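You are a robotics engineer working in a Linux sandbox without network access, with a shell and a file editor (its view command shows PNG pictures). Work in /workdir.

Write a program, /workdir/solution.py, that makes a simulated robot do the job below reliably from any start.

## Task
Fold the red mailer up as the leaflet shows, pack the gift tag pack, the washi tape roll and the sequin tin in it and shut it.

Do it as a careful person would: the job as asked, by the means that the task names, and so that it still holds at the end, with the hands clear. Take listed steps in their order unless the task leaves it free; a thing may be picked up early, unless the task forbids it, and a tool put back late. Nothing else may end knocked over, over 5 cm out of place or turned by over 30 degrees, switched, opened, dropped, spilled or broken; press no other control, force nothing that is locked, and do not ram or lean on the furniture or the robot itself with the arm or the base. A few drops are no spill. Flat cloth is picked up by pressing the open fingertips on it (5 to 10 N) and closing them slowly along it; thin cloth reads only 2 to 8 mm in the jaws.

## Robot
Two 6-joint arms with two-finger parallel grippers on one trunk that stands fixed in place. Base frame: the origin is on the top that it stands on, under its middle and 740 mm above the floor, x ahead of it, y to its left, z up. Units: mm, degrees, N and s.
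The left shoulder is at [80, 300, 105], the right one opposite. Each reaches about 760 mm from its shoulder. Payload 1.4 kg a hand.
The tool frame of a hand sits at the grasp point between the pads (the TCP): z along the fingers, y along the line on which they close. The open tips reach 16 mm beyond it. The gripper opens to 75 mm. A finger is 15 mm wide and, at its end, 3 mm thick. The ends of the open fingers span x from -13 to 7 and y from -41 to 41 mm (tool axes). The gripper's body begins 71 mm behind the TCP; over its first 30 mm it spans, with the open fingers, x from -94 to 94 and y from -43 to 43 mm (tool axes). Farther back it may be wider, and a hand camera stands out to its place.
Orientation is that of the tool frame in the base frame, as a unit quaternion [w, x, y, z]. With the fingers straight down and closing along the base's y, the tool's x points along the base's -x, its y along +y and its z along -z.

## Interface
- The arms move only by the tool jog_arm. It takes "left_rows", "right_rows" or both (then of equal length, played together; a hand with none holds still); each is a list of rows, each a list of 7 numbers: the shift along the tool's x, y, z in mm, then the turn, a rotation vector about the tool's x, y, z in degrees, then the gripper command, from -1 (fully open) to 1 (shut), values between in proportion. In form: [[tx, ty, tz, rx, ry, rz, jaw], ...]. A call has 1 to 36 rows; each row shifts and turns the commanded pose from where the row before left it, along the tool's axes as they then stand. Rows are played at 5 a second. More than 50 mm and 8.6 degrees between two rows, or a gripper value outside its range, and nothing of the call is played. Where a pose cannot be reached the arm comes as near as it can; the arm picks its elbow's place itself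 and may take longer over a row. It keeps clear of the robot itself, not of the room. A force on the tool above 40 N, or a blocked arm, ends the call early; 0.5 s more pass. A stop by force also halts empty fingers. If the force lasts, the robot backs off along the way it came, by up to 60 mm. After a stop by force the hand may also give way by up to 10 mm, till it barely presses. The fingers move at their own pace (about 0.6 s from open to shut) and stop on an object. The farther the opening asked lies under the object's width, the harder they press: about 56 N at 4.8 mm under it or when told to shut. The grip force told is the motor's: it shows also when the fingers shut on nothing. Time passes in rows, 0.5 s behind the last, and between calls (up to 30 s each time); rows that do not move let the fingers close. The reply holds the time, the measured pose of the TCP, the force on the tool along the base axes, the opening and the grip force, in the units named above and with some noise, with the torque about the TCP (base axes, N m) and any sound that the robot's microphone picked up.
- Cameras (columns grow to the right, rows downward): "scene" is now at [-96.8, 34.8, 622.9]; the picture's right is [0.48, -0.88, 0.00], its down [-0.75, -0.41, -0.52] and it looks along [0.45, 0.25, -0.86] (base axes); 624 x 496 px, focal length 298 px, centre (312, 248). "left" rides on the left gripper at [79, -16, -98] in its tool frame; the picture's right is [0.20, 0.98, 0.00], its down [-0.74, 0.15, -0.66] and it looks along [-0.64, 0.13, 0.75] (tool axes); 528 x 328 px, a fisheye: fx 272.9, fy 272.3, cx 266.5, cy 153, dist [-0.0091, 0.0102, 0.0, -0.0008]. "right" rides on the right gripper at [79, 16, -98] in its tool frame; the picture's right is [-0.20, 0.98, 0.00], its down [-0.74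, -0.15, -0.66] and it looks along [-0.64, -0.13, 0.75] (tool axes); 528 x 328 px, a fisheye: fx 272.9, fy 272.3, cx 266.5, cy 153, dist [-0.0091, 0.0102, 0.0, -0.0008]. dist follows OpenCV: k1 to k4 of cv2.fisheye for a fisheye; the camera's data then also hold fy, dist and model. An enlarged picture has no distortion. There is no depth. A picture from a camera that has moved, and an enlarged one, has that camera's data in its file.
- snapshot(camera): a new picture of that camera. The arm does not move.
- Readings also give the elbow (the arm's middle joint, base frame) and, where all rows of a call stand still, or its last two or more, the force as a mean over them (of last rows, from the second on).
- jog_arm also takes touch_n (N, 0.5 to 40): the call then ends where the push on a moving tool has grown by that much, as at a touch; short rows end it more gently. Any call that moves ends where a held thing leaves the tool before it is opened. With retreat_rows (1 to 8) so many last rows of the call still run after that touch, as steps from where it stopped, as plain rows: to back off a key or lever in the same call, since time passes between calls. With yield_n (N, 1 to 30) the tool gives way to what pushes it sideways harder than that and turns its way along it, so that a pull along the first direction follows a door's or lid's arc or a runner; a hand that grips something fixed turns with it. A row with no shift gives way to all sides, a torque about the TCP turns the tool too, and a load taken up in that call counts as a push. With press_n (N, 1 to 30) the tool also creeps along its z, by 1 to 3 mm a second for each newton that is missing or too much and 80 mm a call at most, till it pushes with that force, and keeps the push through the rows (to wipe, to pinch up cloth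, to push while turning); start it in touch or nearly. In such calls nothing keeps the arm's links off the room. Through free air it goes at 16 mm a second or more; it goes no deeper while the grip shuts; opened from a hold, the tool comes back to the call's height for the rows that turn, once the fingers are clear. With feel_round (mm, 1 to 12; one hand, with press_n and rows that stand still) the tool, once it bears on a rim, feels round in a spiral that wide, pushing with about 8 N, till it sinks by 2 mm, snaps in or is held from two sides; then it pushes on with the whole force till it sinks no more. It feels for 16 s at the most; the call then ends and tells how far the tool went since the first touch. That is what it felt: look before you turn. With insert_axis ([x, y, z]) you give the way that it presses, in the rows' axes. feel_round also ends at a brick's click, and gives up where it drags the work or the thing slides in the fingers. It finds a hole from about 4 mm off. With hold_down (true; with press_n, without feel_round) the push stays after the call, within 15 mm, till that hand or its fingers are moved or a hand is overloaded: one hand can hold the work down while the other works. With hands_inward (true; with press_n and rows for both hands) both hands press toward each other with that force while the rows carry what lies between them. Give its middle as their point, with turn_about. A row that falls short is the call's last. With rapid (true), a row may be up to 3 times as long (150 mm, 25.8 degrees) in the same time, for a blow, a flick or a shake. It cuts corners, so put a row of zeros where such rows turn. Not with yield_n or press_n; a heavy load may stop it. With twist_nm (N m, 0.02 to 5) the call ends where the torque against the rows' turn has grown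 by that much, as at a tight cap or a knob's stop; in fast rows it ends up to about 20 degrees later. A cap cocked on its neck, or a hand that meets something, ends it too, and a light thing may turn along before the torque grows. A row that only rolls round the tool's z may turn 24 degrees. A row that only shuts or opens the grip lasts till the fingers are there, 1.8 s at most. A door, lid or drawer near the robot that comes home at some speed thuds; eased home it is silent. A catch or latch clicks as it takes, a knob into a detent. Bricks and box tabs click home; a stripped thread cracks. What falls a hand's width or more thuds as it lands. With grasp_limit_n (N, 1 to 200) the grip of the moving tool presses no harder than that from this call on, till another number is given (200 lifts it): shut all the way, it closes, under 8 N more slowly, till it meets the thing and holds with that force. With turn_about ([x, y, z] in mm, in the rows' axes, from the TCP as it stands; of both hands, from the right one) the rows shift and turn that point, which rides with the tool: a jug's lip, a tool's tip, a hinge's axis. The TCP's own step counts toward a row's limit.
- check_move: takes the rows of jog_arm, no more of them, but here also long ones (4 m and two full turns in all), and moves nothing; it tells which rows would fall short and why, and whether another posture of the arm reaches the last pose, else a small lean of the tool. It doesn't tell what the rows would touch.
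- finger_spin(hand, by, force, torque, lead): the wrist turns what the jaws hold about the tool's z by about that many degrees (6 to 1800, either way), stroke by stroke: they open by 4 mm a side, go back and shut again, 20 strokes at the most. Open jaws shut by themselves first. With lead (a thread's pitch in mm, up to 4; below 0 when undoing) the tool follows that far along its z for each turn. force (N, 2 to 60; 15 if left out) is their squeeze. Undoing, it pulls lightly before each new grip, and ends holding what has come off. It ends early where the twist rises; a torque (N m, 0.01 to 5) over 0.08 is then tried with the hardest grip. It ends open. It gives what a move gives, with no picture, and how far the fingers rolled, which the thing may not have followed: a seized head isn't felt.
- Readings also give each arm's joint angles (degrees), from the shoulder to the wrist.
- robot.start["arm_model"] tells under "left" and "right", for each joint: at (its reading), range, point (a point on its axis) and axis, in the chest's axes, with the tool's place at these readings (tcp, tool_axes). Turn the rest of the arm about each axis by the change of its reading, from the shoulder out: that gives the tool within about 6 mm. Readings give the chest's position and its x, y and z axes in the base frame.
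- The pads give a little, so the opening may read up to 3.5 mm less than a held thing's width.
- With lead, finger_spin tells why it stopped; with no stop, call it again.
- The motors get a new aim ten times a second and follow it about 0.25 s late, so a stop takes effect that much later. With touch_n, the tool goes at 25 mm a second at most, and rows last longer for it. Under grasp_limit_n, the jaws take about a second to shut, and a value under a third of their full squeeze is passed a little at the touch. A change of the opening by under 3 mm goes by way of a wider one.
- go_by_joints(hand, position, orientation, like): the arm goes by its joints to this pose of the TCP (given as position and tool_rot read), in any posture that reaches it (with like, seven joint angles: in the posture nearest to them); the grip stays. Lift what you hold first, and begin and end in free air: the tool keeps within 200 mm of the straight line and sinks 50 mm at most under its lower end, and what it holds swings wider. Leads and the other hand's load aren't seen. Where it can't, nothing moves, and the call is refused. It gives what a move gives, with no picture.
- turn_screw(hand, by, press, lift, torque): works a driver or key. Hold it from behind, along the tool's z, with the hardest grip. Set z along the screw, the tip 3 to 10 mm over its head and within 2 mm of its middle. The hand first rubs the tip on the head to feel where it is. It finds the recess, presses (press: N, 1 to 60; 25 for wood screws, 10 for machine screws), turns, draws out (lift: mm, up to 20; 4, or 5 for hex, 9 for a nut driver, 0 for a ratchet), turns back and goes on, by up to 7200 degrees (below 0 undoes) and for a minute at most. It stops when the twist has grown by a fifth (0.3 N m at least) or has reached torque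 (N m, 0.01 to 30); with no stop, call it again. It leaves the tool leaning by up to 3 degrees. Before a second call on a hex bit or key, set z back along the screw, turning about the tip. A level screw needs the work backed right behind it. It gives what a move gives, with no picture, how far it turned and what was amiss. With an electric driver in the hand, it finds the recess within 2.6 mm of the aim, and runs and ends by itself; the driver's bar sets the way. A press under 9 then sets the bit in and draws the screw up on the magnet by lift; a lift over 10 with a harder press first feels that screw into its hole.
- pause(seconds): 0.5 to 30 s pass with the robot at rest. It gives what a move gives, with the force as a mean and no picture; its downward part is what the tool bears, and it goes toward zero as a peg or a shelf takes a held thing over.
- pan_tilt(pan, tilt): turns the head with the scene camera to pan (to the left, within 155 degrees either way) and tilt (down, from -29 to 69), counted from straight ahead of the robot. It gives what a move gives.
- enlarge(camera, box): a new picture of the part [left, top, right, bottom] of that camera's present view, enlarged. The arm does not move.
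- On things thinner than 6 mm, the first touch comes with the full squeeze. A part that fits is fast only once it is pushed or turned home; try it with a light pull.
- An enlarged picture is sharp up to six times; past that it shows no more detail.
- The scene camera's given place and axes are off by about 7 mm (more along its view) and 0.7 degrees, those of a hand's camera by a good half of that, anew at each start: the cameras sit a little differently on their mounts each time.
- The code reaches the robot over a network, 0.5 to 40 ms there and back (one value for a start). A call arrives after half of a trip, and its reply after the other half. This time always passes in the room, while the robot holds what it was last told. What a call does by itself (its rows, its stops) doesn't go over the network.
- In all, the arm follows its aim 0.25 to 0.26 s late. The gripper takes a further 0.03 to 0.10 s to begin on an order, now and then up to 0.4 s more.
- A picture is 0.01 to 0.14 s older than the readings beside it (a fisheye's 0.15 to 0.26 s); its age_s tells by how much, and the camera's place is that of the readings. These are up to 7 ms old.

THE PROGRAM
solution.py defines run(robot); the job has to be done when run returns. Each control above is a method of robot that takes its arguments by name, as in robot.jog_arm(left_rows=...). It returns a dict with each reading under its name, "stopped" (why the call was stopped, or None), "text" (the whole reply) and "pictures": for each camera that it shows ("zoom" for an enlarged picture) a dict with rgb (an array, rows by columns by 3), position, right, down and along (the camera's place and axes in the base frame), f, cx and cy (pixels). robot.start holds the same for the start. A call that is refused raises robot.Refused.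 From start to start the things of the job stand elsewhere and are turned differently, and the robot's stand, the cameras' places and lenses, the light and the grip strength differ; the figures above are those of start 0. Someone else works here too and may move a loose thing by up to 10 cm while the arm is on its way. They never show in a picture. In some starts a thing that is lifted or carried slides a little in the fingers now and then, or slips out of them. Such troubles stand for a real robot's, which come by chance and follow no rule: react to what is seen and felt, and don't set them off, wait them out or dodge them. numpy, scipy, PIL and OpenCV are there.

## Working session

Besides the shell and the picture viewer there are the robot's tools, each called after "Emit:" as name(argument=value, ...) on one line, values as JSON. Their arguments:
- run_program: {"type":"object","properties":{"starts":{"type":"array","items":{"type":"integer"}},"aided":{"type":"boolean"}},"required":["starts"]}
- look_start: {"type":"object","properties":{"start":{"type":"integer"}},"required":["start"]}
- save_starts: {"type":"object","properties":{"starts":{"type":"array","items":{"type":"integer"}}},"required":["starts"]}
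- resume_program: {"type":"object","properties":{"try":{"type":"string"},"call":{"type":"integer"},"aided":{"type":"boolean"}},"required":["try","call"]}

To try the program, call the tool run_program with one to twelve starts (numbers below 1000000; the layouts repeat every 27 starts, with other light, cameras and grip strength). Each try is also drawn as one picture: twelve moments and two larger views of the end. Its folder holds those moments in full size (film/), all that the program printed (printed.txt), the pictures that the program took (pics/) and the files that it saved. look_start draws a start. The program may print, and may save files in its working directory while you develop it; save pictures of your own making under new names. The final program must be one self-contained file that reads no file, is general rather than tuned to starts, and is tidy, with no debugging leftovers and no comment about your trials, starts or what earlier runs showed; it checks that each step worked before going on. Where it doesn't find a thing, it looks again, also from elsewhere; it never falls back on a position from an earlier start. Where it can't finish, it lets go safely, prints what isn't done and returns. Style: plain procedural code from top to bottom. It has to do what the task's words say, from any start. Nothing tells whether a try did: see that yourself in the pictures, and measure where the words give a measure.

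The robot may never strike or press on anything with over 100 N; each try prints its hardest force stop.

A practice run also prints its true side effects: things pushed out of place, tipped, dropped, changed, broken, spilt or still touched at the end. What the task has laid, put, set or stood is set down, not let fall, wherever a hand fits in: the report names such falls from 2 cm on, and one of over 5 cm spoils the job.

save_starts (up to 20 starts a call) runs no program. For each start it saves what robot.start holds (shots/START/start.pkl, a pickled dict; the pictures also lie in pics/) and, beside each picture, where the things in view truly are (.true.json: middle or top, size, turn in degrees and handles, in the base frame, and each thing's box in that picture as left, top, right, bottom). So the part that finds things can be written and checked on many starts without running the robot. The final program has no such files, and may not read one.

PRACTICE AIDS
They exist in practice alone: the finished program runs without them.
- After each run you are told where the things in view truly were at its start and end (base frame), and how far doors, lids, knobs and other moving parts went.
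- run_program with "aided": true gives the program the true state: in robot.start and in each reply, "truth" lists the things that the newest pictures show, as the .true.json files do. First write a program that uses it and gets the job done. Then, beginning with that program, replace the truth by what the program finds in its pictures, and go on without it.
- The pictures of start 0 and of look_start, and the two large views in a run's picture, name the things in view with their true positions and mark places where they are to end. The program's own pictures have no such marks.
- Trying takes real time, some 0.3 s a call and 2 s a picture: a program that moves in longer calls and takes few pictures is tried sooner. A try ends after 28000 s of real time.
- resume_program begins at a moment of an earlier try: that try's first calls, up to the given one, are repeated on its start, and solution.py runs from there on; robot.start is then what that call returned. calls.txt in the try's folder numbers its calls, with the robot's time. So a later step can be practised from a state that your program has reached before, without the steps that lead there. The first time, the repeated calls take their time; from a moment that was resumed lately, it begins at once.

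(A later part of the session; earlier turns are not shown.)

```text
truly, parts that move: red mailer right front ear turns from 90 (shut) to 0 (open) degrees: -0 at the start, -0 to 166.9 on the way, 90.3 at the end; red mailer front wall turns from 90 (shut) to 0 (open) degrees: 0 at the start, 0 to 92.2 on the way, 53.5 at the end; red mailer right outer wall turns from 90 (shut) to 0 (open) degrees: 0 at the start, 0 to 90.5 on the way, 40.6 at the end; red mailer right wall top turns from 90 (shut) to 0 (open) degrees: 0 at the start, -10.3 to 75.9 on the way, 4.5 at the end; red mailer left front ear turns from 90 (shut) to 0 (open) degrees: -0 at the start, -0 to 164.4 on the way, 87.2 at the end; red mailer right inner wall turns from 90 (shut) to 0 (open) degrees: 0 at the start, 0 to 127.8 on the way, 60.2 at the end; red mailer left outer wall turns from 90 (shut) to 0 (open) degrees: 0 at the start, 0 to 7.4 on the way, 0.2 at the end; red mailer right back ear turns from 90 (shut) to 0 (open) degrees: 0 at the start, -10.6 to 145.7 on the way, 84.9 at the end
NOT DONE lock a side wall

start 18: the program ran to its end; ended at 898 s after 491 calls; force stops 0; side effects: none; picture: runs/078_start18/film.png
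truly, at the start (base frame, mm): red mailer middle [223.0, 161.0, 2.0], turned 72.0 degrees; gift tag pack middle [165.0, 505.0, 14.0], turned 151.0 degrees; red mailer inside top [219.0, 162.0, 3.0], turned 72.0 degrees; washi tape roll middle [213.0, 582.0, 14.0], turned 148.0 degrees; sequin tin middle [260.0, 658.0, 14.0], turned 148.0 degrees; red mailer right front ear middle [349.0, 248.0, 2.0], turned to -0.0 degrees (shut 90.0, open 0.0); red mailer right wall top middle [275.0, 319.0, 2.0], turned to 0.0 degrees (shut 90.0, open 0.0); red mailer right inner wall middle [286.0, 353.0, 2.0], turned to 0.0 degrees (shut 90.0, open 0.0); red mailer right outer wall middle [264.0, 285.0, 2.0], turned to 0.0 degrees (shut 90.0, open 0.0); red mailer front wall middle [312.0, 132.0, 2.0], turned to 0.0 degrees (shut 90.0, open 0.0); red mailer right back ear middle [173.0, 306.0, 2.0], turned to 0.0 degrees (shut 90.0, open 0.0); red mailer back wall middle [133.0, 190.0, 2.0], turned to -0.0 degrees (shut 90.0, open 0.0); red mailer left front ear middle [273.0, 16.0, 2.0], turned to -0.0 degrees (shut 90.0, open 0.0); red mailer right lid wing middle [80.0, 325.0, 2.0], turned to 0.0 degrees (shut 90.0, open 0.0); red mailer left outer wall middle [182.0, 36.0, 2.0], turned to 0.0 degrees (shut 90.0, open 0.0); small kit board middle [213.0, 582.0, 3.0], turned 148.0 degrees
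truly, at the end (base frame, mm): red mailer middle [283.0, -13.0, 2.0], turned -115.0 degrees; sequin tin middle [245.0, -35.0, 11.0], turned 60.0 degrees; red mailer right wall top middle [243.0, -100.0, 67.0], turned to 82.8 degrees (shut 90.0, open 0.0); red mailer right outer wall middle [241.0, -103.0, 34.0], turned to 89.6 degrees (shut 90.0, open 0.0); red mailer left front ear middle [289.0, 89.0, 35.0], turned to 89.6 degrees (shut 90.0, open 0.0); red mailer right inner wall middle [244.0, -96.0, 35.0], turned to 96.5 degrees (shut 90.0, open 0.0); red mailer right lid wing middle [247.0, -92.0, 40.0], turned to 91.6 degrees (shut 90.0, open 0.0); red mailer left wall top middle [323.0, 73.0, 67.0], turned to 82.1 degrees (shut 90.0, open 0.0); red mailer left outer wall middle [324.0, 76.0, 34.0], turned to 89.6 degrees (shut 90.0, open 0.0); red mailer left inner wall middle [321.0, 70.0, 35.0], turned to 97.2 degrees (shut 90.0, open 0.0); red mailer left lid wing middle [320.0, 65.0, 40.0], turned to 90.7 degrees (shut 90.0, open 0.0); red mailer right front ear middle [209.0, -84.0, 35.0], turned to 89.7 degrees (shut 90.0, open 0.0); red mailer back wall middle [338.0, -39.0, 34.0], turned to 91.2 degrees (shut 90.0, open 0.0); red mailer lid middle [283.0, -13.0, 64.0], turned to 90.9 degrees (shut 90.0, open 0.0); red mailer front wall middle [224.0, 14.0, 34.0], turned to 83.9 degrees (shut 90.0, open 0.0); red mailer tuck flap middle [229.0, 12.0, 33.0], turned to 88.5 degrees (shut 90.0, open 0.0)
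truly, parts that move: red mailer right front ear turns from 90 (shut) to 0 (open) degrees: -0 at the start, -0 to 166.2 on the way, 89.7 at the end; red mailer right wall top turns from 90 (shut) to 0 (open) degrees: 0 at the start, -0.1 to 95.6 on the way, 82.8 at the end; red mailer right inner wall turns from 90 (shut) to 0 (open) degrees: 0 at the start, -0.1 to 110.7 on the way, 96.5 at the end; red mailer right outer wall turns from 90 (shut) to 0 (open) degrees: 0 at the start, -0.4 to 90.6 on the way, 89.6 at the end; red mailer front wall turns from 90 (shut) to 0 (open) degrees: 0 at the start, 0 to 90.3 on the way, 83.9 at the end; red mailer right back ear turns from 90 (shut) to 0 (open) degrees: 0 at the start, -18.4 to 141.8 on the way, 89.6 at the end; red mailer back wall turns from 90 (shut) to 0 (open) degrees: -0 at the start, -0.7 to 143 on the way, 91.2 at the end; red mailer left front ear turns from 90 (shut) to 0 (open) degrees: -0 at the start, -0 to 165.9 on the way, 89.6 at the end
done

start 19: the program ran to its end; ended at 1050 s after 552 calls; force stops 0; side effects: none; picture: runs/078_start19/film.png
truly, at the start (base frame, mm): red mailer middle [276.0, 162.0, 2.0], turned 63.0 degrees; gift tag pack middle [25.0, 689.0, 14.0], turned 39.0 degrees; red mailer inside top [272.0, 163.0, 3.0], turned 63.0 degrees; washi tape roll middle [78.0, 616.0, 14.0], turned 36.0 degrees; sequin tin middle [130.0, 543.0, 14.0], turned 36.0 degrees; red mailer right wall top middle [350.0, 311.0, 2.0], turned to 0.0 degrees (shut 90.0, open 0.0); red mailer right inner wall middle [366.0, 342.0, 2.0], turned to 0.0 degrees (shut 90.0, open 0.0); red mailer right outer wall middle [334.0, 279.0, 2.0], turned to 0.0 degrees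 (shut 90.0, open 0.0); red mailer right front ear middle [413.0, 230.0, 2.0], turned to -0.0 degrees (shut 90.0, open 0.0); red mailer right back ear middle [248.0, 313.0, 2.0], turned to 0.0 degrees (shut 90.0, open 0.0); red mailer front wall middle [360.0, 120.0, 2.0], turned to 0.0 degrees (shut 90.0, open 0.0); red mailer back wall middle [191.0, 204.0, 2.0], turned to -0.0 degrees (shut 90.0, open 0.0); red mailer right lid wing middle [158.0, 345.0, 2.0], turned to 0.0 degrees (shut 90.0, open 0.0); red mailer lid middle [109.0, 245.0, 2.0], turned to -0.0 degrees (shut 90.0, open 0.0); red mailer left front ear middle [304.0, 11.0, 2.0], turned to -0.0 degrees (shut 90.0, open 0.0); red mailer left outer wall middle [217.0, 44.0, 2.0], turned to 0.0 degrees (shut 90.0, open 0.0)
truly, at the end (base frame, mm): red mailer middle [266.0, -12.0, 2.0], turned -111.0 degrees; red mailer inside top [270.0, -13.0, 3.0], turned -111.0 degrees; sequin tin middle [227.0, -35.0, 11.0], turned -61.0 degrees; red mailer right wall top middle [232.0, -101.0, 67.0], turned to 84.2 degrees (shut 90.0, open 0.0); red mailer right outer wall middle [231.0, -104.0, 34.0], turned to 89.6 degrees (shut 90.0, open 0.0); red mailer right inner wall middle [234.0, -97.0, 35.0], turned to 95.1 degrees (shut 90.0, open 0.0); red mailer right lid wing middle [234.0, -92.0, 46.0], turned to 92.1 degrees (shut 90.0, open 0.0); red mailer left wall top middle [300.0, 77.0, 67.0], turned to 82.7 degrees (shut 90.0, open 0.0); red mailer left outer wall middle [301.0, 80.0, 34.0], turned to 89.6 degrees (shut 90.0, open 0.0); red mailer right front ear middle [201.0, -89.0, 33.0], turned to 89.7 degrees (shut 90.0, open 0.0); red mailer left inner wall middle [298.0, 74.0, 35.0], turned to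 96.6 degrees (shut 90.0, open 0.0); red mailer left lid wing middle [295.0, 69.0, 46.0], turned to 92.6 degrees (shut 90.0, open 0.0); red mailer back wall middle [323.0, -34.0, 34.0], turned to 90.8 degrees (shut 90.0, open 0.0); red mailer lid middle [267.0, -12.0, 70.0], turned to 86.2 degrees (shut 90.0, open 0.0); red mailer tuck flap middle [211.0, 9.0, 44.0], turned to 93.2 degrees (shut 90.0, open 0.0); red mailer front wall middle [208.0, 10.0, 34.0], turned to 89.7 degrees (shut 90.0, open 0.0)
truly, parts that move: red mailer right wall top turns from 90 (shut) to 0 (open) degrees: 0 at the start, -0.1 to 99 on the way, 84.2 at the end; red mailer right inner wall turns from 90 (shut) to 0 (open) degrees: 0 at the start, 0 to 110.2 on the way, 95.1 at the end; red mailer right outer wall turns from 90 (shut) to 0 (open) degrees: 0 at the start, 0 to 90.5 on the way, 89.6 at the end; red mailer right front ear turns from 90 (shut) to 0 (open) degrees: -0 at the start, -0 to 164.9 on the way, 89.7 at the end; red mailer right back ear turns from 90 (shut) to 0 (open) degrees: 0 at the start, -25.5 to 147.7 on the way, 89.6 at the end; red mailer front wall turns from 90 (shut) to 0 (open) degrees: 0 at the start, 0 to 91.1 on the way, 89.7 at the end; red mailer back wall turns from 90 (shut) to 0 (open) degrees: -0 at the start, -1.1 to 145.5 on the way, 90.8 at the end; red mailer right lid wing turns from 90 (shut) to 0 (open) degrees: 0 at the start, -0.3 to 162.6 on the way, 92.1 at the end
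done

start 20: the program ran to its end; ended at 1014 s after 541 calls; force stops 0; side effects: none; picture: runs/078_start20/film.png
truly, at the start (base frame, mm): red mailer middle [348.0, 259.0, 2.0], turned 93.0 degrees; gift tag pack middle [171.0, 591.0, 14.0], turned -84.0 degrees; red mailer inside top [344.0, 258.0, 3.0], turned 93.0 degrees; washi tape roll middle [81.0, 587.0, 14.0], turned -87.0 degrees; sequin tin middle [-9.0, 582.0, 14.0], turned -87.0 degrees; red mailer front wall middle [442.0, 263.0, 2.0], turned to 0.0 degrees (shut 90.0, open 0.0); red mailer right front ear middle [434.0, 386.0, 2.0], turned to -0.0 degrees (shut 90.0, open 0.0); red mailer right outer wall middle [341.0, 389.0, 2.0], turned to 0.0 degrees (shut 90.0, open 0.0); red mailer right wall top middle [339.0, 425.0, 2.0], turned to 0.0 degrees (shut 90.0, open 0.0); red mailer back wall middle [254.0, 254.0, 2.0], turned to -0.0 degrees (shut 90.0, open 0.0); red mailer left front ear middle [447.0, 141.0, 2.0], turned to -0.0 degrees (shut 90.0, open 0.0); red mailer right back ear middle [249.0, 376.0, 2.0], turned to 0.0 degrees (shut 90.0, open 0.0); red mailer left outer wall middle [355.0, 128.0, 2.0], turned to 0.0 degrees (shut 90.0, open 0.0); red mailer right inner wall middle [338.0, 460.0, 2.0], turned to 0.0 degrees (shut 90.0, open 0.0); red mailer left wall top middle [357.0, 92.0, 2.0], turned to 0.0 degrees (shut 90.0, open 0.0); red mailer left back ear middle [262.0, 131.0, 2.0], turned to 0.0 degrees (shut 90.0, open 0.0)
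truly, at the end (base frame, mm): red mailer middle [271.0, -13.0, 2.0], turned -110.0 degrees; red mailer inside top [275.0, -14.0, 3.0], turned -110.0 degrees; sequin tin middle [234.0, -39.0, 11.0], turned 151.0 degrees; red mailer right wall top middle [238.0, -102.0, 67.0], turned to 82.5 degrees (shut 90.0, open 0.0); red mailer right outer wall middle [237.0, -105.0, 34.0], turned to 89.6 degrees (shut 90.0, open 0.0); red mailer right inner wall middle [240.0, -99.0, 35.0], turned to 96.8 degrees (shut 90.0, open 0.0); red mailer left wall top middle [305.0, 76.0, 67.0], turned to 82.1 degrees (shut 90.0, open 0.0); red mailer right lid wing middle [242.0, -93.0, 40.0], turned to 93.2 degrees (shut 90.0, open 0.0); red mailer left front ear middle [270.0, 89.0, 35.0], turned to 89.6 degrees (shut 90.0, open 0.0); red mailer left outer wall middle [306.0, 79.0, 34.0], turned to 89.6 degrees (shut 90.0, open 0.0); red mailer left inner wall middle [303.0, 73.0, 35.0], turned to 97.2 degrees (shut 90.0, open 0.0); red mailer right front ear middle [204.0, -89.0, 35.0], turned to 89.6 degrees (shut 90.0, open 0.0); red mailer left lid wing middle [302.0, 68.0, 40.0], turned to 91.4 degrees (shut 90.0, open 0.0); red mailer back wall middle [328.0, -34.0, 34.0], turned to 91.2 degrees (shut 90.0, open 0.0); red mailer lid middle [272.0, -13.0, 64.0], turned to 90.9 degrees (shut 90.0, open 0.0); red mailer front wall middle [211.0, 9.0, 34.0], turned to 85.3 degrees (shut 90.0, open 0.0)
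truly, parts that move: red mailer front wall turns from 90 (shut) to 0 (open) degrees: 0 at the start, 0 to 90.8 on the way, 85.3 at the end; red mailer right front ear turns from 90 (shut) to 0 (open) degrees: -0 at the start, -0 to 167.9 on the way, 89.6 at the end; red mailer right outer wall turns from 90 (shut) to 0 (open) degrees: 0 at the start, 0 to 90.6 on the way, 89.6 at the end; red mailer right wall top turns from 90 (shut) to 0 (open) degrees: 0 at the start, -0.1 to 98.1 on the way, 82.5 at the end; red mailer back wall turns from 90 (shut) to 0 (open) degrees: -0 at the start, -0.8 to 146 on the way, 91.2 at the end; red mailer left front ear turns from 90 (shut) to 0 (open) degrees: -0 at the start, -0 to 165.5 on the way, 89.6 at the end; red mailer right back ear turns from 90 (shut) to 0 (open) degrees: 0 at the start, -26.8 to 135.1 on the way, 89.6 at the end; red mailer left outer wall turns from 90 (shut) to 0 (open) degrees: 0 at the start, 0 to 90.5 on the way, 89.6 at the end
done

start 21: the program ran to its end; ended at 923 s after 483 calls; force stops 0; side effects: none; picture: runs/078_start21/film.png
truly, at the start (base frame, mm): red mailer middle [237.0, 156.0, 2.0], turned 100.0 degrees; gift tag pack middle [182.0, 481.0, 14.0], turned 160.0 degrees; red mailer inside top [233.0, 155.0, 3.0], turned 100.0 degrees; washi tape roll middle [217.0, 564.0, 14.0], turned 157.0 degrees; sequin tin middle [252.0, 647.0, 14.0], turned 157.0 degrees; red mailer right front ear middle [307.0, 292.0, 2.0], turned to -0.0 degrees (shut 90.0, open 0.0); red mailer front wall middle [329.0, 172.0, 2.0], turned to 0.0 degrees (shut 90.0, open 0.0); red mailer right outer wall middle [214.0, 285.0, 2.0], turned to 0.0 degrees (shut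 90.0, open 0.0); red mailer right wall top middle [208.0, 320.0, 2.0], turned to 0.0 degrees (shut 90.0, open 0.0); red mailer right inner wall middle [202.0, 355.0, 2.0], turned to 0.0 degrees (shut 90.0, open 0.0); red mailer left front ear middle [349.0, 51.0, 2.0], turned to -0.0 degrees (shut 90.0, open 0.0); red mailer right back ear middle [124.0, 260.0, 2.0], turned to 0.0 degrees (shut 90.0, open 0.0); red mailer left inner wall middle [271.0, -43.0, 2.0], turned to 0.0 degrees (shut 90.0, open 0.0); red mailer back wall middle [144.0, 140.0, 2.0], turned to -0.0 degrees (shut 90.0, open 0.0); red mailer left outer wall middle [259.0, 27.0, 2.0], turned to 0.0 degrees (shut 90.0, open 0.0); red mailer left wall top middle [265.0, -9.0, 2.0], turned to 0.0 degrees (shut 90.0, open 0.0)
truly, at the end (base frame, mm): red mailer middle [275.0, -16.0, 2.0], turned -113.0 degrees; red mailer inside top [279.0, -17.0, 3.0], turned -113.0 degrees; sequin tin middle [235.0, -38.0, 11.0], turned 73.0 degrees; red mailer right wall top middle [238.0, -103.0, 67.0], turned to 81.6 degrees (shut 90.0, open 0.0); red mailer right outer wall middle [237.0, -106.0, 34.0], turned to 89.6 degrees (shut 90.0, open 0.0); red mailer right inner wall middle [240.0, -100.0, 36.0], turned to 97.7 degrees (shut 90.0, open 0.0); red mailer right lid wing middle [242.0, -95.0, 40.0], turned to 92.4 degrees (shut 90.0, open 0.0); red mailer left front ear middle [278.0, 86.0, 36.0], turned to 89.7 degrees (shut 90.0, open 0.0); red mailer left wall top middle [313.0, 72.0, 67.0], turned to 81.1 degrees (shut 90.0, open 0.0); red mailer left outer wall middle [314.0, 75.0, 34.0], turned to 89.6 degrees (shut 90.0, open 0.0); red mailer right front ear middle [204.0, -89.0, 36.0], turned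 to 89.8 degrees (shut 90.0, open 0.0); red mailer left inner wall middle [311.0, 68.0, 36.0], turned to 98.1 degrees (shut 90.0, open 0.0); red mailer left lid wing middle [309.0, 63.0, 40.0], turned to 92.7 degrees (shut 90.0, open 0.0); red mailer back wall middle [331.0, -40.0, 34.0], turned to 91.2 degrees (shut 90.0, open 0.0); red mailer lid middle [276.0, -16.0, 64.0], turned to 91.0 degrees (shut 90.0, open 0.0); small kit board middle [220.0, 567.0, 3.0], turned 157.0 degrees
truly, parts that move: red mailer right front ear turns from 90 (shut) to 0 (open) degrees: -0 at the start, -0 to 164.7 on the way, 89.8 at the end; red mailer front wall turns from 90 (shut) to 0 (open) degrees: 0 at the start, 0 to 90.7 on the way, 83.8 at the end; red mailer right outer wall turns from 90 (shut) to 0 (open) degrees: 0 at the start, 0 to 90.5 on the way, 89.6 at the end; red mailer right wall top turns from 90 (shut) to 0 (open) degrees: 0 at the start, 0 to 91.3 on the way, 81.6 at the end; red mailer right inner wall turns from 90 (shut) to 0 (open) degrees: 0 at the start, 0 to 111.9 on the way, 97.7 at the end; red mailer left front ear turns from 90 (shut) to 0 (open) degrees: -0 at the start, -0 to 166.5 on the way, 89.7 at the end; red mailer right back ear turns from 90 (shut) to 0 (open) degrees: 0 at the start, -11.8 to 151.3 on the way, 89.6 at the end; red mailer left inner wall turns from 90 (shut) to 0 (open) degrees: 0 at the start, 0 to 103.8 on the way, 98.1 at the end
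done

start 22: the program ran to its end; ended at 1034 s after 546 calls; force stops 1, the hardest at 40 N; side effects: none; picture: runs/078_start22/film.png
truly, at the start (base frame, mm): red mailer middle [305.0, 182.0, 2.0], turned 116.0 degrees; gift tag pack middle [425.0, 554.0, 14.0], turned -115.0 degrees; red mailer inside top [302.0, 180.0, 3.0], turned 116.0 degrees; washi tape roll middle [345.0, 596.0, 14.0], turned -118.0 degrees; sequin tin middle [265.0, 638.0, 14.0], turned -118.0 degrees; red mailer right inner wall middle [216.0, 363.0, 2.0], turned to 0.0 degrees (shut 90.0, open 0.0); small kit board middle [345.0, 596.0, 3.0], turned -118.0 degrees; red mailer right wall top middle [231.0, 332.0, 2.0], turned to 0.0 degrees (shut 90.0, open 0.0); red mailer right outer wall middle [247.0, 300.0, 2.0], turned to 0.0 degrees (shut 90.0, open 0.0); red mailer right front ear middle [334.0, 333.0, 2.0], turned to -0.0 degrees (shut 90.0, open 0.0); red mailer left inner wall middle [395.0, 1.0, 2.0], turned to 0.0 degrees (shut 90.0, open 0.0); red mailer right back ear middle [168.0, 251.0, 2.0], turned to 0.0 degrees (shut 90.0, open 0.0); red mailer left wall top middle [379.0, 33.0, 2.0], turned to 0.0 degrees (shut 90.0, open 0.0); red mailer left back ear middle [277.0, 31.0, 2.0], turned to 0.0 degrees (shut 90.0, open 0.0); mailer leaflet middle [-141.0, 314.0, 133.0], turned 86.0 degrees; red mailer right lid wing middle [88.0, 199.0, 2.0], turned to 0.0 degrees (shut 90.0, open 0.0)
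truly, at the end (base frame, mm): red mailer middle [269.0, -7.0, 2.0], turned -110.0 degrees; red mailer inside top [272.0, -8.0, 3.0], turned -110.0 degrees; sequin tin middle [228.0, -31.0, 11.0], turned 164.0 degrees; red mailer right wall top middle [236.0, -96.0, 67.0], turned to 82.6 degrees (shut 90.0, open 0.0); red mailer right outer wall middle [235.0, -100.0, 34.0], turned to 89.6 degrees (shut 90.0, open 0.0); red mailer left wall top middle [301.0, 83.0, 67.0], turned to 83.2 degrees (shut 90.0, open 0.0); red mailer right inner wall middle [238.0, -93.0, 35.0], turned to 96.7 degrees (shut 90.0, open 0.0); red mailer right lid wing middle [240.0, -88.0, 40.0], turned to 93.1 degrees (shut 90.0, open 0.0); red mailer left outer wall middle [302.0, 86.0, 34.0], turned to 89.6 degrees (shut 90.0, open 0.0); red mailer left inner wall middle [300.0, 79.0, 35.0], turned to 96.2 degrees (shut 90.0, open 0.0); red mailer left lid wing middle [298.0, 74.0, 40.0], turned to 92.4 degrees (shut 90.0, open 0.0); red mailer right front ear middle [203.0, -84.0, 34.0], turned to 89.6 degrees (shut 90.0, open 0.0); red mailer back wall middle [326.0, -27.0, 34.0], turned to 91.2 degrees (shut 90.0, open 0.0); red mailer lid middle [269.0, -7.0, 64.0], turned to 90.9 degrees (shut 90.0, open 0.0); red mailer front wall middle [209.0, 14.0, 34.0], turned to 87.6 degrees (shut 90.0, open 0.0); red mailer tuck flap middle [213.0, 13.0, 33.0], turned to 88.7 degrees (shut 90.0, open 0.0)
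truly, parts that move: red mailer right inner wall turns from 90 (shut) to 0 (open) degrees: 0 at the start, 0 to 110.7 on the way, 96.7 at the end; red mailer right wall top turns from 90 (shut) to 0 (open) degrees: 0 at the start, 0 to 98.4 on the way, 82.6 at the end; red mailer right outer wall turns from 90 (shut) to 0 (open) degrees: 0 at the start, 0 to 90.6 on the way, 89.6 at the end; red mailer right front ear turns from 90 (shut) to 0 (open) degrees: -0 at the start, -0 to 166.1 on the way, 89.6 at the end; red mailer left inner wall turns from 90 (shut) to 0 (open) degrees: 0 at the start, 0 to 110.3 on the way, 96.2 at the end; red mailer right back ear turns from 90 (shut) to 0 (open) degrees: 0 at the start, -16.5 to 137 on the way, 89.6 at the end; red mailer left wall top turns from 90 (shut) to 0 (open) degrees: 0 at the start, 0 to 99.1 on the way, 83.2 at the end; red mailer left back ear turns from 90 (shut) to 0 (open) degrees: 0 at the start, -27.9 to 140.8 on the way, 89.6 at the end
setback: stopped in row 1 (right hand): the force on the tool passed its limit at 40 N (the readings are from after the stop); the commanded pose is now the measured one
setback: nothing in the fingers
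done

start 23: the program ran to its end; ended at 294 s after 151 calls; force stops 0; side effects: none; picture: runs/078_start23/film.png
truly, at the start (base frame, mm): red mailer middle [293.0, 93.0, 2.0], turned 53.0 degrees; gift tag pack middle [212.0, 393.0, 14.0], turned 168.0 degrees; red mailer inside top [290.0, 96.0, 3.0], turned 53.0 degrees; washi tape roll middle [235.0, 480.0, 14.0], turned 165.0 degrees; sequin tin middle [258.0, 567.0, 14.0], turned 165.0 degrees; small kit board middle [235.0, 480.0, 3.0], turned 165.0 degrees; red mailer right lid wing middle [212.0, 295.0, 2.0], turned to 0.0 degrees (shut 90.0, open 0.0); red mailer left front ear middle [293.0, -60.0, 2.0], turned to -0.0 degrees (shut 90.0, open 0.0); red mailer tuck flap middle [74.0, 260.0, 2.0], turned to -0.0 degrees (shut 90.0, open 0.0); red mailer left inner wall middle [170.0, -68.0, 2.0], turned to 0.0 degrees (shut 90.0, open 0.0); red mailer right back ear middle [294.0, 247.0, 2.0], turned to 0.0 degrees (shut 90.0, open 0.0); red mailer left wall top middle [192.0, -39.0, 2.0], turned to 0.0 degrees (shut 90.0, open 0.0); red mailer front wall middle [368.0, 36.0, 2.0], turned to 0.0 degrees (shut 90.0, open 0.0); red mailer lid middle [145.0, 206.0, 2.0], turned to -0.0 degrees (shut 90.0, open 0.0); red mailer left outer wall middle [214.0, -11.0, 2.0], turned to 0.0 degrees (shut 90.0, open 0.0); red mailer right inner wall middle [416.0, 254.0, 2.0], turned to 0.0 degrees (shut 90.0, open 0.0)
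truly, at the end (base frame, mm): red mailer middle [247.0, -36.0, 2.0], turned 45.0 degrees; gift tag pack middle [212.0, 393.0, 14.0], turned 168.0 degrees; red mailer inside top [245.0, -33.0, 3.0], turned 45.0 degrees; washi tape roll middle [235.0, 480.0, 14.0], turned 165.0 degrees; sequin tin middle [258.0, 567.0, 14.0], turned 165.0 degrees; red mailer left front ear middle [224.0, -186.0, 13.0], turned to 0.5 degrees (shut 90.0, open 0.0); red mailer right lid wing middle [195.0, 176.0, 2.0], turned to 0.1 degrees (shut 90.0, open 0.0); red mailer right back ear middle [269.0, 116.0, 2.0], turned to 0.1 degrees (shut 90.0, open 0.0); small kit board middle [235.0, 480.0, 3.0], turned 165.0 degrees; red mailer front wall middle [312.0, -101.0, 13.0], turned to 20.9 degrees (shut 90.0, open 0.0); red mailer left wall top middle [129.0, -153.0, 2.0], turned to 0.0 degrees (shut 90.0, open 0.0); red mailer left inner wall middle [104.0, -178.0, 2.0], turned to -0.0 degrees (shut 90.0, open 0.0); red mailer left outer wall middle [154.0, -128.0, 2.0], turned to -0.0 degrees (shut 90.0, open 0.0); red mailer right inner wall middle [391.0, 106.0, 2.0], turned to 0.0 degrees (shut 90.0, open 0.0); red mailer right wall top middle [366.0, 82.0, 2.0], turned to -0.0 degrees (shut 90.0, open 0.0); red mailer right outer wall middle [340.0, 56.0, 2.0], turned to 0.0 degrees (shut 90.0, open 0.0)
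truly, parts that move: red mailer right lid wing turns from 90 (shut) to 0 (open) degrees: 0 at the start, 0 to 0.1 on the way, 0.1 at the end; red mailer left front ear turns from 90 (shut) to 0 (open) degrees: -0 at the start, -0 to 0.6 on the way, 0.5 at the end; red mailer tuck flap turns from 90 (shut) to 0 (open) degrees: -0 at the start, -0 to -0 on the way, 0 at the end; red mailer left inner wall turns from 90 (shut) to 0 (open) degrees: 0 at the start, 0 to 0 on the way, -0 at the end; red mailer right back ear turns from 90 (shut) to 0 (open) degrees: 0 at the start, 0 to 0.1 on the way, 0.1 at the end; red mailer left wall top turns from 90 (shut) to 0 (open) degrees: 0 at the start, 0 to 0 on the way, 0 at the end; red mailer front wall turns from 90 (shut) to 0 (open) degrees: 0 at the start, 0 to 36.6 on the way, 20.9 at the end; red mailer lid turns from 90 (shut) to 0 (open) degrees: -0 at the start, -0 to -0 on the way, -0 at the end
setback: stopped in row 8 (left hand): the arm was blocked (hand on something outside); the commanded pose is now the measured one
setback: stopped in row 10 (left hand): the arm was blocked (hand on something outside); the commanded pose is now the measured one
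NOT DONE raise the front wall

start 24: the program ran to its end; ended at 973 s after 487 calls; force stops 0; side effects: none; picture: runs/078_start24/film.png
truly, at the start (base frame, mm): red mailer middle [267.0, 164.0, 2.0], turned 66.0 degrees; gift tag pack middle [141.0, 684.0, 14.0], turned -7.0 degrees; red mailer inside top [263.0, 166.0, 3.0], turned 66.0 degrees; washi tape roll middle [125.0, 596.0, 14.0], turned -10.0 degrees; sequin tin middle [109.0, 507.0, 14.0], turned -10.0 degrees; red mailer right front ear middle [402.0, 237.0, 2.0], turned to -0.0 degrees (shut 90.0, open 0.0); red mailer right wall top middle [336.0, 316.0, 2.0], turned to 0.0 degrees (shut 90.0, open 0.0); red mailer right inner wall middle [350.0, 348.0, 2.0], turned to 0.0 degrees (shut 90.0, open 0.0); red mailer right outer wall middle [321.0, 283.0, 2.0], turned to 0.0 degrees (shut 90.0, open 0.0); red mailer right back ear middle [233.0, 314.0, 2.0], turned to 0.0 degrees (shut 90.0, open 0.0); red mailer front wall middle [352.0, 125.0, 2.0], turned to 0.0 degrees (shut 90.0, open 0.0); red mailer back wall middle [181.0, 203.0, 2.0], turned to -0.0 degrees (shut 90.0, open 0.0); red mailer right lid wing middle [142.0, 343.0, 2.0], turned to 0.0 degrees (shut 90.0, open 0.0); red mailer left front ear middle [300.0, 14.0, 2.0], turned to -0.0 degrees (shut 90.0, open 0.0); red mailer lid middle [97.0, 241.0, 2.0], turned to -0.0 degrees (shut 90.0, open 0.0); red mailer left outer wall middle [212.0, 45.0, 2.0], turned to 0.0 degrees (shut 90.0, open 0.0)
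truly, at the end (base frame, mm): red mailer middle [292.0, 0.0, 2.0], turned -92.0 degrees; red mailer inside top [296.0, 0.0, 3.0], turned -92.0 degrees; red mailer left inner wall middle [299.0, 202.0, 2.0], turned to -0.0 degrees (shut 90.0, open 0.0); red mailer right wall top middle [287.0, -140.0, 55.0], turned to 40.1 degrees (shut 90.0, open 0.0); red mailer left wall top middle [298.0, 167.0, 2.0], turned to -0.1 degrees (shut 90.0, open 0.0); red mailer right inner wall middle [288.0, -110.0, 70.0], turned to 68.4 degrees (shut 90.0, open 0.0); red mailer right lid wing middle [374.0, -115.0, 125.0], turned to 0.9 degrees (shut 90.0, open 0.0); red mailer right outer wall middle [287.0, -119.0, 27.0], turned to 50.3 degrees (shut 90.0, open 0.0); red mailer left outer wall middle [297.0, 131.0, 2.0], turned to 0.3 degrees (shut 90.0, open 0.0); red mailer left lid wing middle [383.0, 108.0, 125.0], turned to 0.3 degrees (shut 90.0, open 0.0); red mailer right back ear middle [329.0, -99.0, 38.0], turned to 85.0 degrees (shut 90.0, open 0.0); red mailer left front ear middle [237.0, 93.0, 43.0], turned to 96.9 degrees (shut 90.0, open 0.0); red mailer left back ear middle [336.0, 97.0, 38.0], turned to 82.8 degrees (shut 90.0, open 0.0); red mailer right front ear middle [231.0, -93.0, 43.0], turned to 89.6 degrees (shut 90.0, open 0.0); red mailer lid middle [378.0, -3.0, 124.0], turned to -0.1 degrees (shut 90.0, open 0.0); red mailer back wall middle [360.0, -3.0, 34.0], turned to 78.4 degrees (shut 90.0, open 0.0)
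truly, parts that move: red mailer right front ear turns from 90 (shut) to 0 (open) degrees: -0 at the start, -0 to 168.2 on the way, 89.6 at the end; red mailer right wall top turns from 90 (shut) to 0 (open) degrees: 0 at the start, -0.1 to 79.6 on the way, 40.1 at the end; red mailer right inner wall turns from 90 (shut) to 0 (open) degrees: 0 at the start, 0 to 123.8 on the way, 68.4 at the end; red mailer right outer wall turns from 90 (shut) to 0 (open) degrees: 0 at the start, -0.2 to 90.6 on the way, 50.3 at the end; red mailer right back ear turns from 90 (shut) to 0 (open) degrees: 0 at the start, -9.4 to 149.3 on the way, 85 at the end; red mailer front wall turns from 90 (shut) to 0 (open) degrees: 0 at the start, 0 to 90.7 on the way, 53.7 at the end; red mailer back wall turns from 90 (shut) to 0 (open) degrees: -0 at the start, -1.2 to 139.4 on the way, 78.4 at the end; red mailer right lid wing turns from 90 (shut) to 0 (open) degrees: 0 at the start, 0 to 2.5 on the way, 0.9 at the end
NOT DONE lock a side wall

start 25: the program ran to its end; ended at 912 s after 453 calls; force stops 0; side effects: none; picture: runs/078_start25/film.png
truly, at the start (base frame, mm): red mailer middle [260.0, 184.0, 2.0], turned 114.0 degrees; gift tag pack middle [113.0, 477.0, 14.0], turned 167.0 degrees; red mailer inside top [257.0, 182.0, 3.0], turned 114.0 degrees; washi tape roll middle [137.0, 564.0, 14.0], turned 164.0 degrees; sequin tin middle [162.0, 651.0, 14.0], turned 164.0 degrees; red mailer front wall middle [346.0, 222.0, 2.0], turned to 0.0 degrees (shut 90.0, open 0.0); red mailer right front ear middle [295.0, 334.0, 2.0], turned to -0.0 degrees (shut 90.0, open 0.0); red mailer left front ear middle [395.0, 110.0, 2.0], turned to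 -0.0 degrees (shut 90.0, open 0.0); red mailer right outer wall middle [207.0, 304.0, 2.0], turned to 0.0 degrees (shut 90.0, open 0.0); red mailer right wall top middle [192.0, 336.0, 2.0], turned to 0.0 degrees (shut 90.0, open 0.0); red mailer right inner wall middle [178.0, 369.0, 2.0], turned to 0.0 degrees (shut 90.0, open 0.0); red mailer left outer wall middle [314.0, 64.0, 2.0], turned to 0.0 degrees (shut 90.0, open 0.0); red mailer back wall middle [174.0, 146.0, 2.0], turned to -0.0 degrees (shut 90.0, open 0.0); red mailer left wall top middle [328.0, 32.0, 2.0], turned to 0.0 degrees (shut 90.0, open 0.0); red mailer right back ear middle [126.0, 258.0, 2.0], turned to 0.0 degrees (shut 90.0, open 0.0); red mailer left inner wall middle [343.0, -1.0, 2.0], turned to 0.0 degrees (shut 90.0, open 0.0)
truly, at the end (base frame, mm): red mailer middle [292.0, 4.0, 2.0], turned -91.0 degrees; gift tag pack middle [113.0, 477.0, 14.0], turned 167.0 degrees; red mailer inside top [296.0, 4.0, 3.0], turned -91.0 degrees; red mailer left inner wall middle [294.0, 206.0, 2.0], turned to -0.1 degrees (shut 90.0, open 0.0); red mailer right wall top middle [290.0, -136.0, 55.0], turned to 40.7 degrees (shut 90.0, open 0.0); red mailer left wall top middle [294.0, 171.0, 2.0], turned to -0.1 degrees (shut 90.0, open 0.0); red mailer right inner wall middle [290.0, -106.0, 70.0], turned to 67.9 degrees (shut 90.0, open 0.0); red mailer right lid wing middle [375.0, -108.0, 125.0], turned to 1.3 degrees (shut 90.0, open 0.0); red mailer right outer wall middle [290.0, -115.0, 27.0], turned to 50.4 degrees (shut 90.0, open 0.0); red mailer left outer wall middle [293.0, 135.0, 2.0], turned to 0.1 degrees (shut 90.0, open 0.0); red mailer left lid wing middle [378.0,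 114.0, 125.0], turned to 0.1 degrees (shut 90.0, open 0.0); red mailer right back ear middle [331.0, -95.0, 37.0], turned to 82.9 degrees (shut 90.0, open 0.0); red mailer left back ear middle [333.0, 102.0, 37.0], turned to 83.3 degrees (shut 90.0, open 0.0); red mailer left front ear middle [235.0, 97.0, 43.0], turned to 96.3 degrees (shut 90.0, open 0.0); red mailer right front ear middle [233.0, -90.0, 43.0], turned to 89.6 degrees (shut 90.0, open 0.0); red mailer lid middle [377.0, 3.0, 124.0], turned to -0.1 degrees (shut 90.0, open 0.0)
truly, parts that move: red mailer front wall turns from 90 (shut) to 0 (open) degrees: 0 at the start, 0 to 91.1 on the way, 56.9 at the end; red mailer right front ear turns from 90 (shut) to 0 (open) degrees: -0 at the start, -0 to 165.7 on the way, 89.6 at the end; red mailer left front ear turns from 90 (shut) to 0 (open) degrees: -0 at the start, -0 to 169.4 on the way, 96.3 at the end; red mailer right outer wall turns from 90 (shut) to 0 (open) degrees: 0 at the start, 0 to 90.8 on the way, 50.4 at the end; red mailer right wall top turns from 90 (shut) to 0 (open) degrees: 0 at the start, 0 to 80.4 on the way, 40.7 at the end; red mailer right inner wall turns from 90 (shut) to 0 (open) degrees: 0 at the start, 0 to 123.8 on the way, 67.9 at the end; red mailer left outer wall turns from 90 (shut) to 0 (open) degrees: 0 at the start, 0 to 8.1 on the way, 0.1 at the end; red mailer back wall turns from 90 (shut) to 0 (open) degrees: -0 at the start, -0.1 to 140.1 on the way, 79.1 at the end
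NOT DONE lock a side wall

start 26: the program ran to its end; ended at 926 s after 490 calls; force stops 0; side effects: none; picture: runs/078_start26/film.png
truly, at the start (base frame, mm): red mailer middle [212.0, 82.0, 2.0], turned 102.0 degrees; gift tag pack middle [173.0, 612.0, 14.0], turned -42.0 degrees; red mailer inside top [208.0, 81.0, 3.0], turned 102.0 degrees; washi tape roll middle [109.0, 549.0, 14.0], turned -45.0 degrees; sequin tin middle [45.0, 486.0, 14.0], turned -45.0 degrees; red mailer right front ear middle [276.0, 221.0, 2.0], turned to -0.0 degrees (shut 90.0, open 0.0); red mailer front wall middle [304.0, 102.0, 2.0], turned to 0.0 degrees (shut 90.0, open 0.0); red mailer right wall top middle [176.0, 245.0, 2.0], turned to 0.0 degrees (shut 90.0, open 0.0); red mailer right inner wall middle [169.0, 280.0, 2.0], turned to 0.0 degrees (shut 90.0, open 0.0); red mailer right outer wall middle [184.0, 210.0, 2.0], turned to 0.0 degrees (shut 90.0, open 0.0); red mailer left inner wall middle [255.0, -115.0, 2.0], turned to 0.0 degrees (shut 90.0, open 0.0); red mailer left wall top middle [248.0, -81.0, 2.0], turned to 0.0 degrees (shut 90.0, open 0.0); red mailer left front ear middle [329.0, -18.0, 2.0], turned to -0.0 degrees (shut 90.0, open 0.0); red mailer left outer wall middle [240.0, -46.0, 2.0], turned to 0.0 degrees (shut 90.0, open 0.0); red mailer right back ear middle [95.0, 182.0, 2.0], turned to 0.0 degrees (shut 90.0, open 0.0); red mailer left back ear middle [147.0, -57.0, 2.0], turned to 0.0 degrees (shut 90.0, open 0.0)
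truly, at the end (base frame, mm): red mailer middle [282.0, -12.0, 2.0], turned -114.0 degrees; red mailer inside top [286.0, -13.0, 3.0], turned -114.0 degrees; sequin tin middle [241.0, -33.0, 11.0], turned -122.0 degrees; red mailer right wall top middle [244.0, -99.0, 67.0], turned to 81.0 degrees (shut 90.0, open 0.0); red mailer right outer wall middle [242.0, -102.0, 34.0], turned to 89.6 degrees (shut 90.0, open 0.0); red mailer right inner wall middle [245.0, -95.0, 36.0], turned to 98.3 degrees (shut 90.0, open 0.0); red mailer right lid wing middle [248.0, -90.0, 40.0], turned to 92.0 degrees (shut 90.0, open 0.0); red mailer left wall top middle [321.0, 75.0, 67.0], turned to 81.0 degrees (shut 90.0, open 0.0); red mailer left outer wall middle [322.0, 78.0, 34.0], turned to 89.6 degrees (shut 90.0, open 0.0); red mailer left inner wall middle [320.0, 72.0, 36.0], turned to 98.3 degrees (shut 90.0, open 0.0); red mailer right front ear middle [211.0, -84.0, 34.0], turned to 89.6 degrees (shut 90.0, open 0.0); red mailer left lid wing middle [318.0, 66.0, 40.0], turned to 93.4 degrees (shut 90.0, open 0.0); red mailer back wall middle [338.0, -36.0, 34.0], turned to 91.2 degrees (shut 90.0, open 0.0); red mailer lid middle [283.0, -12.0, 64.0], turned to 90.9 degrees (shut 90.0, open 0.0); red mailer front wall middle [224.0, 14.0, 34.0], turned to 86.7 degrees (shut 90.0, open 0.0); red mailer tuck flap middle [228.0, 12.0, 33.0], turned to 88.7 degrees (shut 90.0, open 0.0)
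truly, parts that move: red mailer right front ear turns from 90 (shut) to 0 (open) degrees: -0 at the start, -0 to 164.9 on the way, 89.6 at the end; red mailer front wall turns from 90 (shut) to 0 (open) degrees: 0 at the start, 0 to 91.1 on the way, 86.7 at the end; red mailer right wall top turns from 90 (shut) to 0 (open) degrees: 0 at the start, 0 to 98.3 on the way, 81 at the end; red mailer right inner wall turns from 90 (shut) to 0 (open) degrees: 0 at the start, 0 to 113.1 on the way, 98.3 at the end; red mailer right outer wall turns from 90 (shut) to 0 (open) degrees: 0 at the start, 0 to 90.6 on the way, 89.6 at the end; red mailer left inner wall turns from 90 (shut) to 0 (open) degrees: 0 at the start, 0 to 112.6 on the way, 98.3 at the end; red mailer left wall top turns from 90 (shut) to 0 (open) degrees: 0 at the start, 0 to 98.6 on the way, 81 at the end; red mailer left front ear turns from 90 (shut) to 0 (open) degrees: -0 at the start, -0 to 166.7 on the way, 89.6 at the end
done
```

```bash
cd /workdir; for s in 15 16 17 18 19 20 21 22 24 25 26; do f=runs/078_start$s/lines.txt; echo "== $s: $(grep -E '^dwell' $f | grep -o ' B[0-9].*' | tr '\n' ' ') | $(grep -E '^free' $f | head -1 | grep -o 'B[0-9].*') | sq: $(grep -A1 -E '^square ' $f | grep -o 'B[0-9]*' | tr '\n' ' ') | drags $(grep -c '^drag' $f) flips $(grep -c '^flipped' $f) $(grep '^flipped' $f | grep -o '[FT][0-9]*$' | tr '\n' ' ')"; done; grep -E "^(spot|HOVER|UNREACH|STOP|SETB|down|gripped \[)" runs/078_start15/lines.txt | cut -c1-170 | head -30
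```

```text
== 15:  B147 L-8 T-4 be--28  | B87 T-4 be+-13 be--13 | sq: B92 B88  | drags 2 flips 2 F25 T17 
== 16:  B141 L-6 be+-13 be--13  B141 L-6 be+-14 be--14  | B82 | sq: B92 B83 B91 B91  | drags 2 flips 3 F9 F24 T17 
== 17:  B140 L-7 be+-11 be--11  | B81 | sq: B92 B82 B92 B82 B91 B82 B90 B82  | drags 12 flips 3 F6 F22 T9 
== 18:  B143 L-12 T-7 be+-18 be--18  | B83 T-7 be+-7 be--7 | sq: B92 B84 B91 B91  | drags 2 flips 2 F21 T19 
== 19:  B146 L-14 be+-26 be--26  | B86 be+-12 be--12 | sq: B92 B86 B91 B91  | drags 2 flips 7 F6 F12 F16 F34 T16 
== 20:  B146 L-12 be+-27 be--27  | B138 T-14 be+-27 be--13 | sq: B92 B87  | drags 2 flips 5 F5 F24 T16 
== 21:  B140 L-7 be+-11 be--11  B141 L-8 be+-12 be--12  | B82 | sq: B92 B82 B91 B91  | drags 2 flips 2 F25 T19 
== 22:  B147 L-8 T-4 be--28  B147 L-8 T-4 be--28  | B87 T-4 be+-13 be--13 | sq: B92 B88  | drags 2 flips 4 F21 T16 
== 24:  B139 L-4 be+-9 be--9  | B80 be+-9 | sq: B92 B81 B92 B81 B92 B81 B92 B81  | drags 12 flips 4 F7 F15 F25 T19 
== 25:  B140 L-5 be+-11 be--11  | B81 | sq: B92 B82 B91 B82 B92 B82 B91 B82  | drags 12 flips 2 F23 T16 
== 26:  B145 L-11 be+-24 be--24  | B130 L7 be+-11 be--24 | sq: B92 B86  | drags 2 flips 3 F8 F23 T16 
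spot gift tag pack 0.38 [-91.  30.   9.] 0 (array([156., 425.,  14.]), 172.0, 0)
spot washi tape roll 0.69 [185. 519.   9.] None (array([174., 513.,  14.]), 169.0, 0)
spot sequin tin 0.67 [203. 608.   9.] None (array([191., 602.,  14.]), 169.0, 0)
down r -15,99,53 F 2,7,4 w0 (259,70,179) F31 B56
STOP None ["row 7 (row 7: the arm would meet the robot's body; short by 11.0 mm and 0.0 degrees)"]
spot gift tag pack 0.38 [ 516. -142.    9.] 74 (array([159.8, 423.5,  14. ]), 172.0, 0)
spot washi tape roll 0.22 [ 554. -405.    9.] None (array([178.9, 511.2,  14. ]), 169.0, 0)
spot sequin tin 0.38 [  20. -611.    9.] None (array([197., 600.,  14.]), 169.0, 0)
spot gift tag pack 0.46 [473. 504.   9.] 270 (array([159.8, 423.5,  14. ]), 172.0, 0)
spot washi tape roll 0.88 [186. 511.   9.] None (array([178.9, 511.2,  14. ]), 169.0, 0)
spot sequin tin 0.81 [205. 599.   9.] None (array([197., 600.,  14.]), 169.0, 0)
spot gift tag pack 0.31 [283. 722.   9.] -8 (array([159.8, 423.5,  14. ]), 172.0, 0)
spot washi tape roll 0.86 [186. 509.   9.] None (array([178.9, 511.2,  14. ]), 169.0, 0)
spot sequin tin 0.79 [205. 597.   9.] None (array([197., 600.,  14.]), 169.0, 0)
spot gift tag pack 0.32 [ 46. 736.   9.] -8 (array([159.8, 423.5,  14. ]), 172.0, 0)
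spot washi tape roll 0.26 [245. 616.   9.] None (array([178.9, 511.2,  14. ]), 169.0, 0)
spot sequin tin 0.83 [206. 602.   9.] None (array([197., 600.,  14.]), 169.0, 0)
spot gift tag pack 0.34 [440.  72.   9.] 270 (array([159.8, 423.5,  14. ]), 172.0, 0)
spot washi tape roll 0.27 [ 232. -110.    9.] None (array([178.9, 511.2,  14. ]), 169.0, 0)
spot sequin tin 0.05 [241. 111.   9.] None (array([197., 600.,  14.]), 169.0, 0)
spot gift tag pack 0.36 [ 426. -491.    9.] -4 (array([159.8, 423.5,  14. ]), 172.0, 0)
spot washi tape roll 0.21 [ 280. -642.    9.] None (array([178.9, 511.2,  14. ]), 169.0, 0)
spot sequin tin 0.42 [  12. -713.    9.] None (array([197., 600.,  14.]), 169.0, 0)
spot gift tag pack 0.32 [ 224. -576.    9.] 4 (array([159.8, 423.5,  14. ]), 172.0, 0)
spot washi tape roll 0.23 [ 299. -634.    9.] None (array([178.9, 511.2,  14. ]), 169.0, 0)
spot sequin tin 0.36 [  46. -667.    9.] None (array([197., 600.,  14.]), 169.0, 0)
spot gift tag pack 0.32 [ 209. -755.    9.] -8 (array([159.8, 423.5,  14. ]), 172.0, 0)
spot washi tape roll 0.13 [  95. -756.    9.] None (array([178.9, 511.2,  14. ]), 169.0, 0)
spot sequin tin 0.44 [  15. -714.    9.] None (array([197., 600.,  14.]), 169.0, 0)
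spot gift tag pack 0.35 [529. -20.   9.] 214 (array([159.8, 423.5,  14. ]), 172.0, 0)
```

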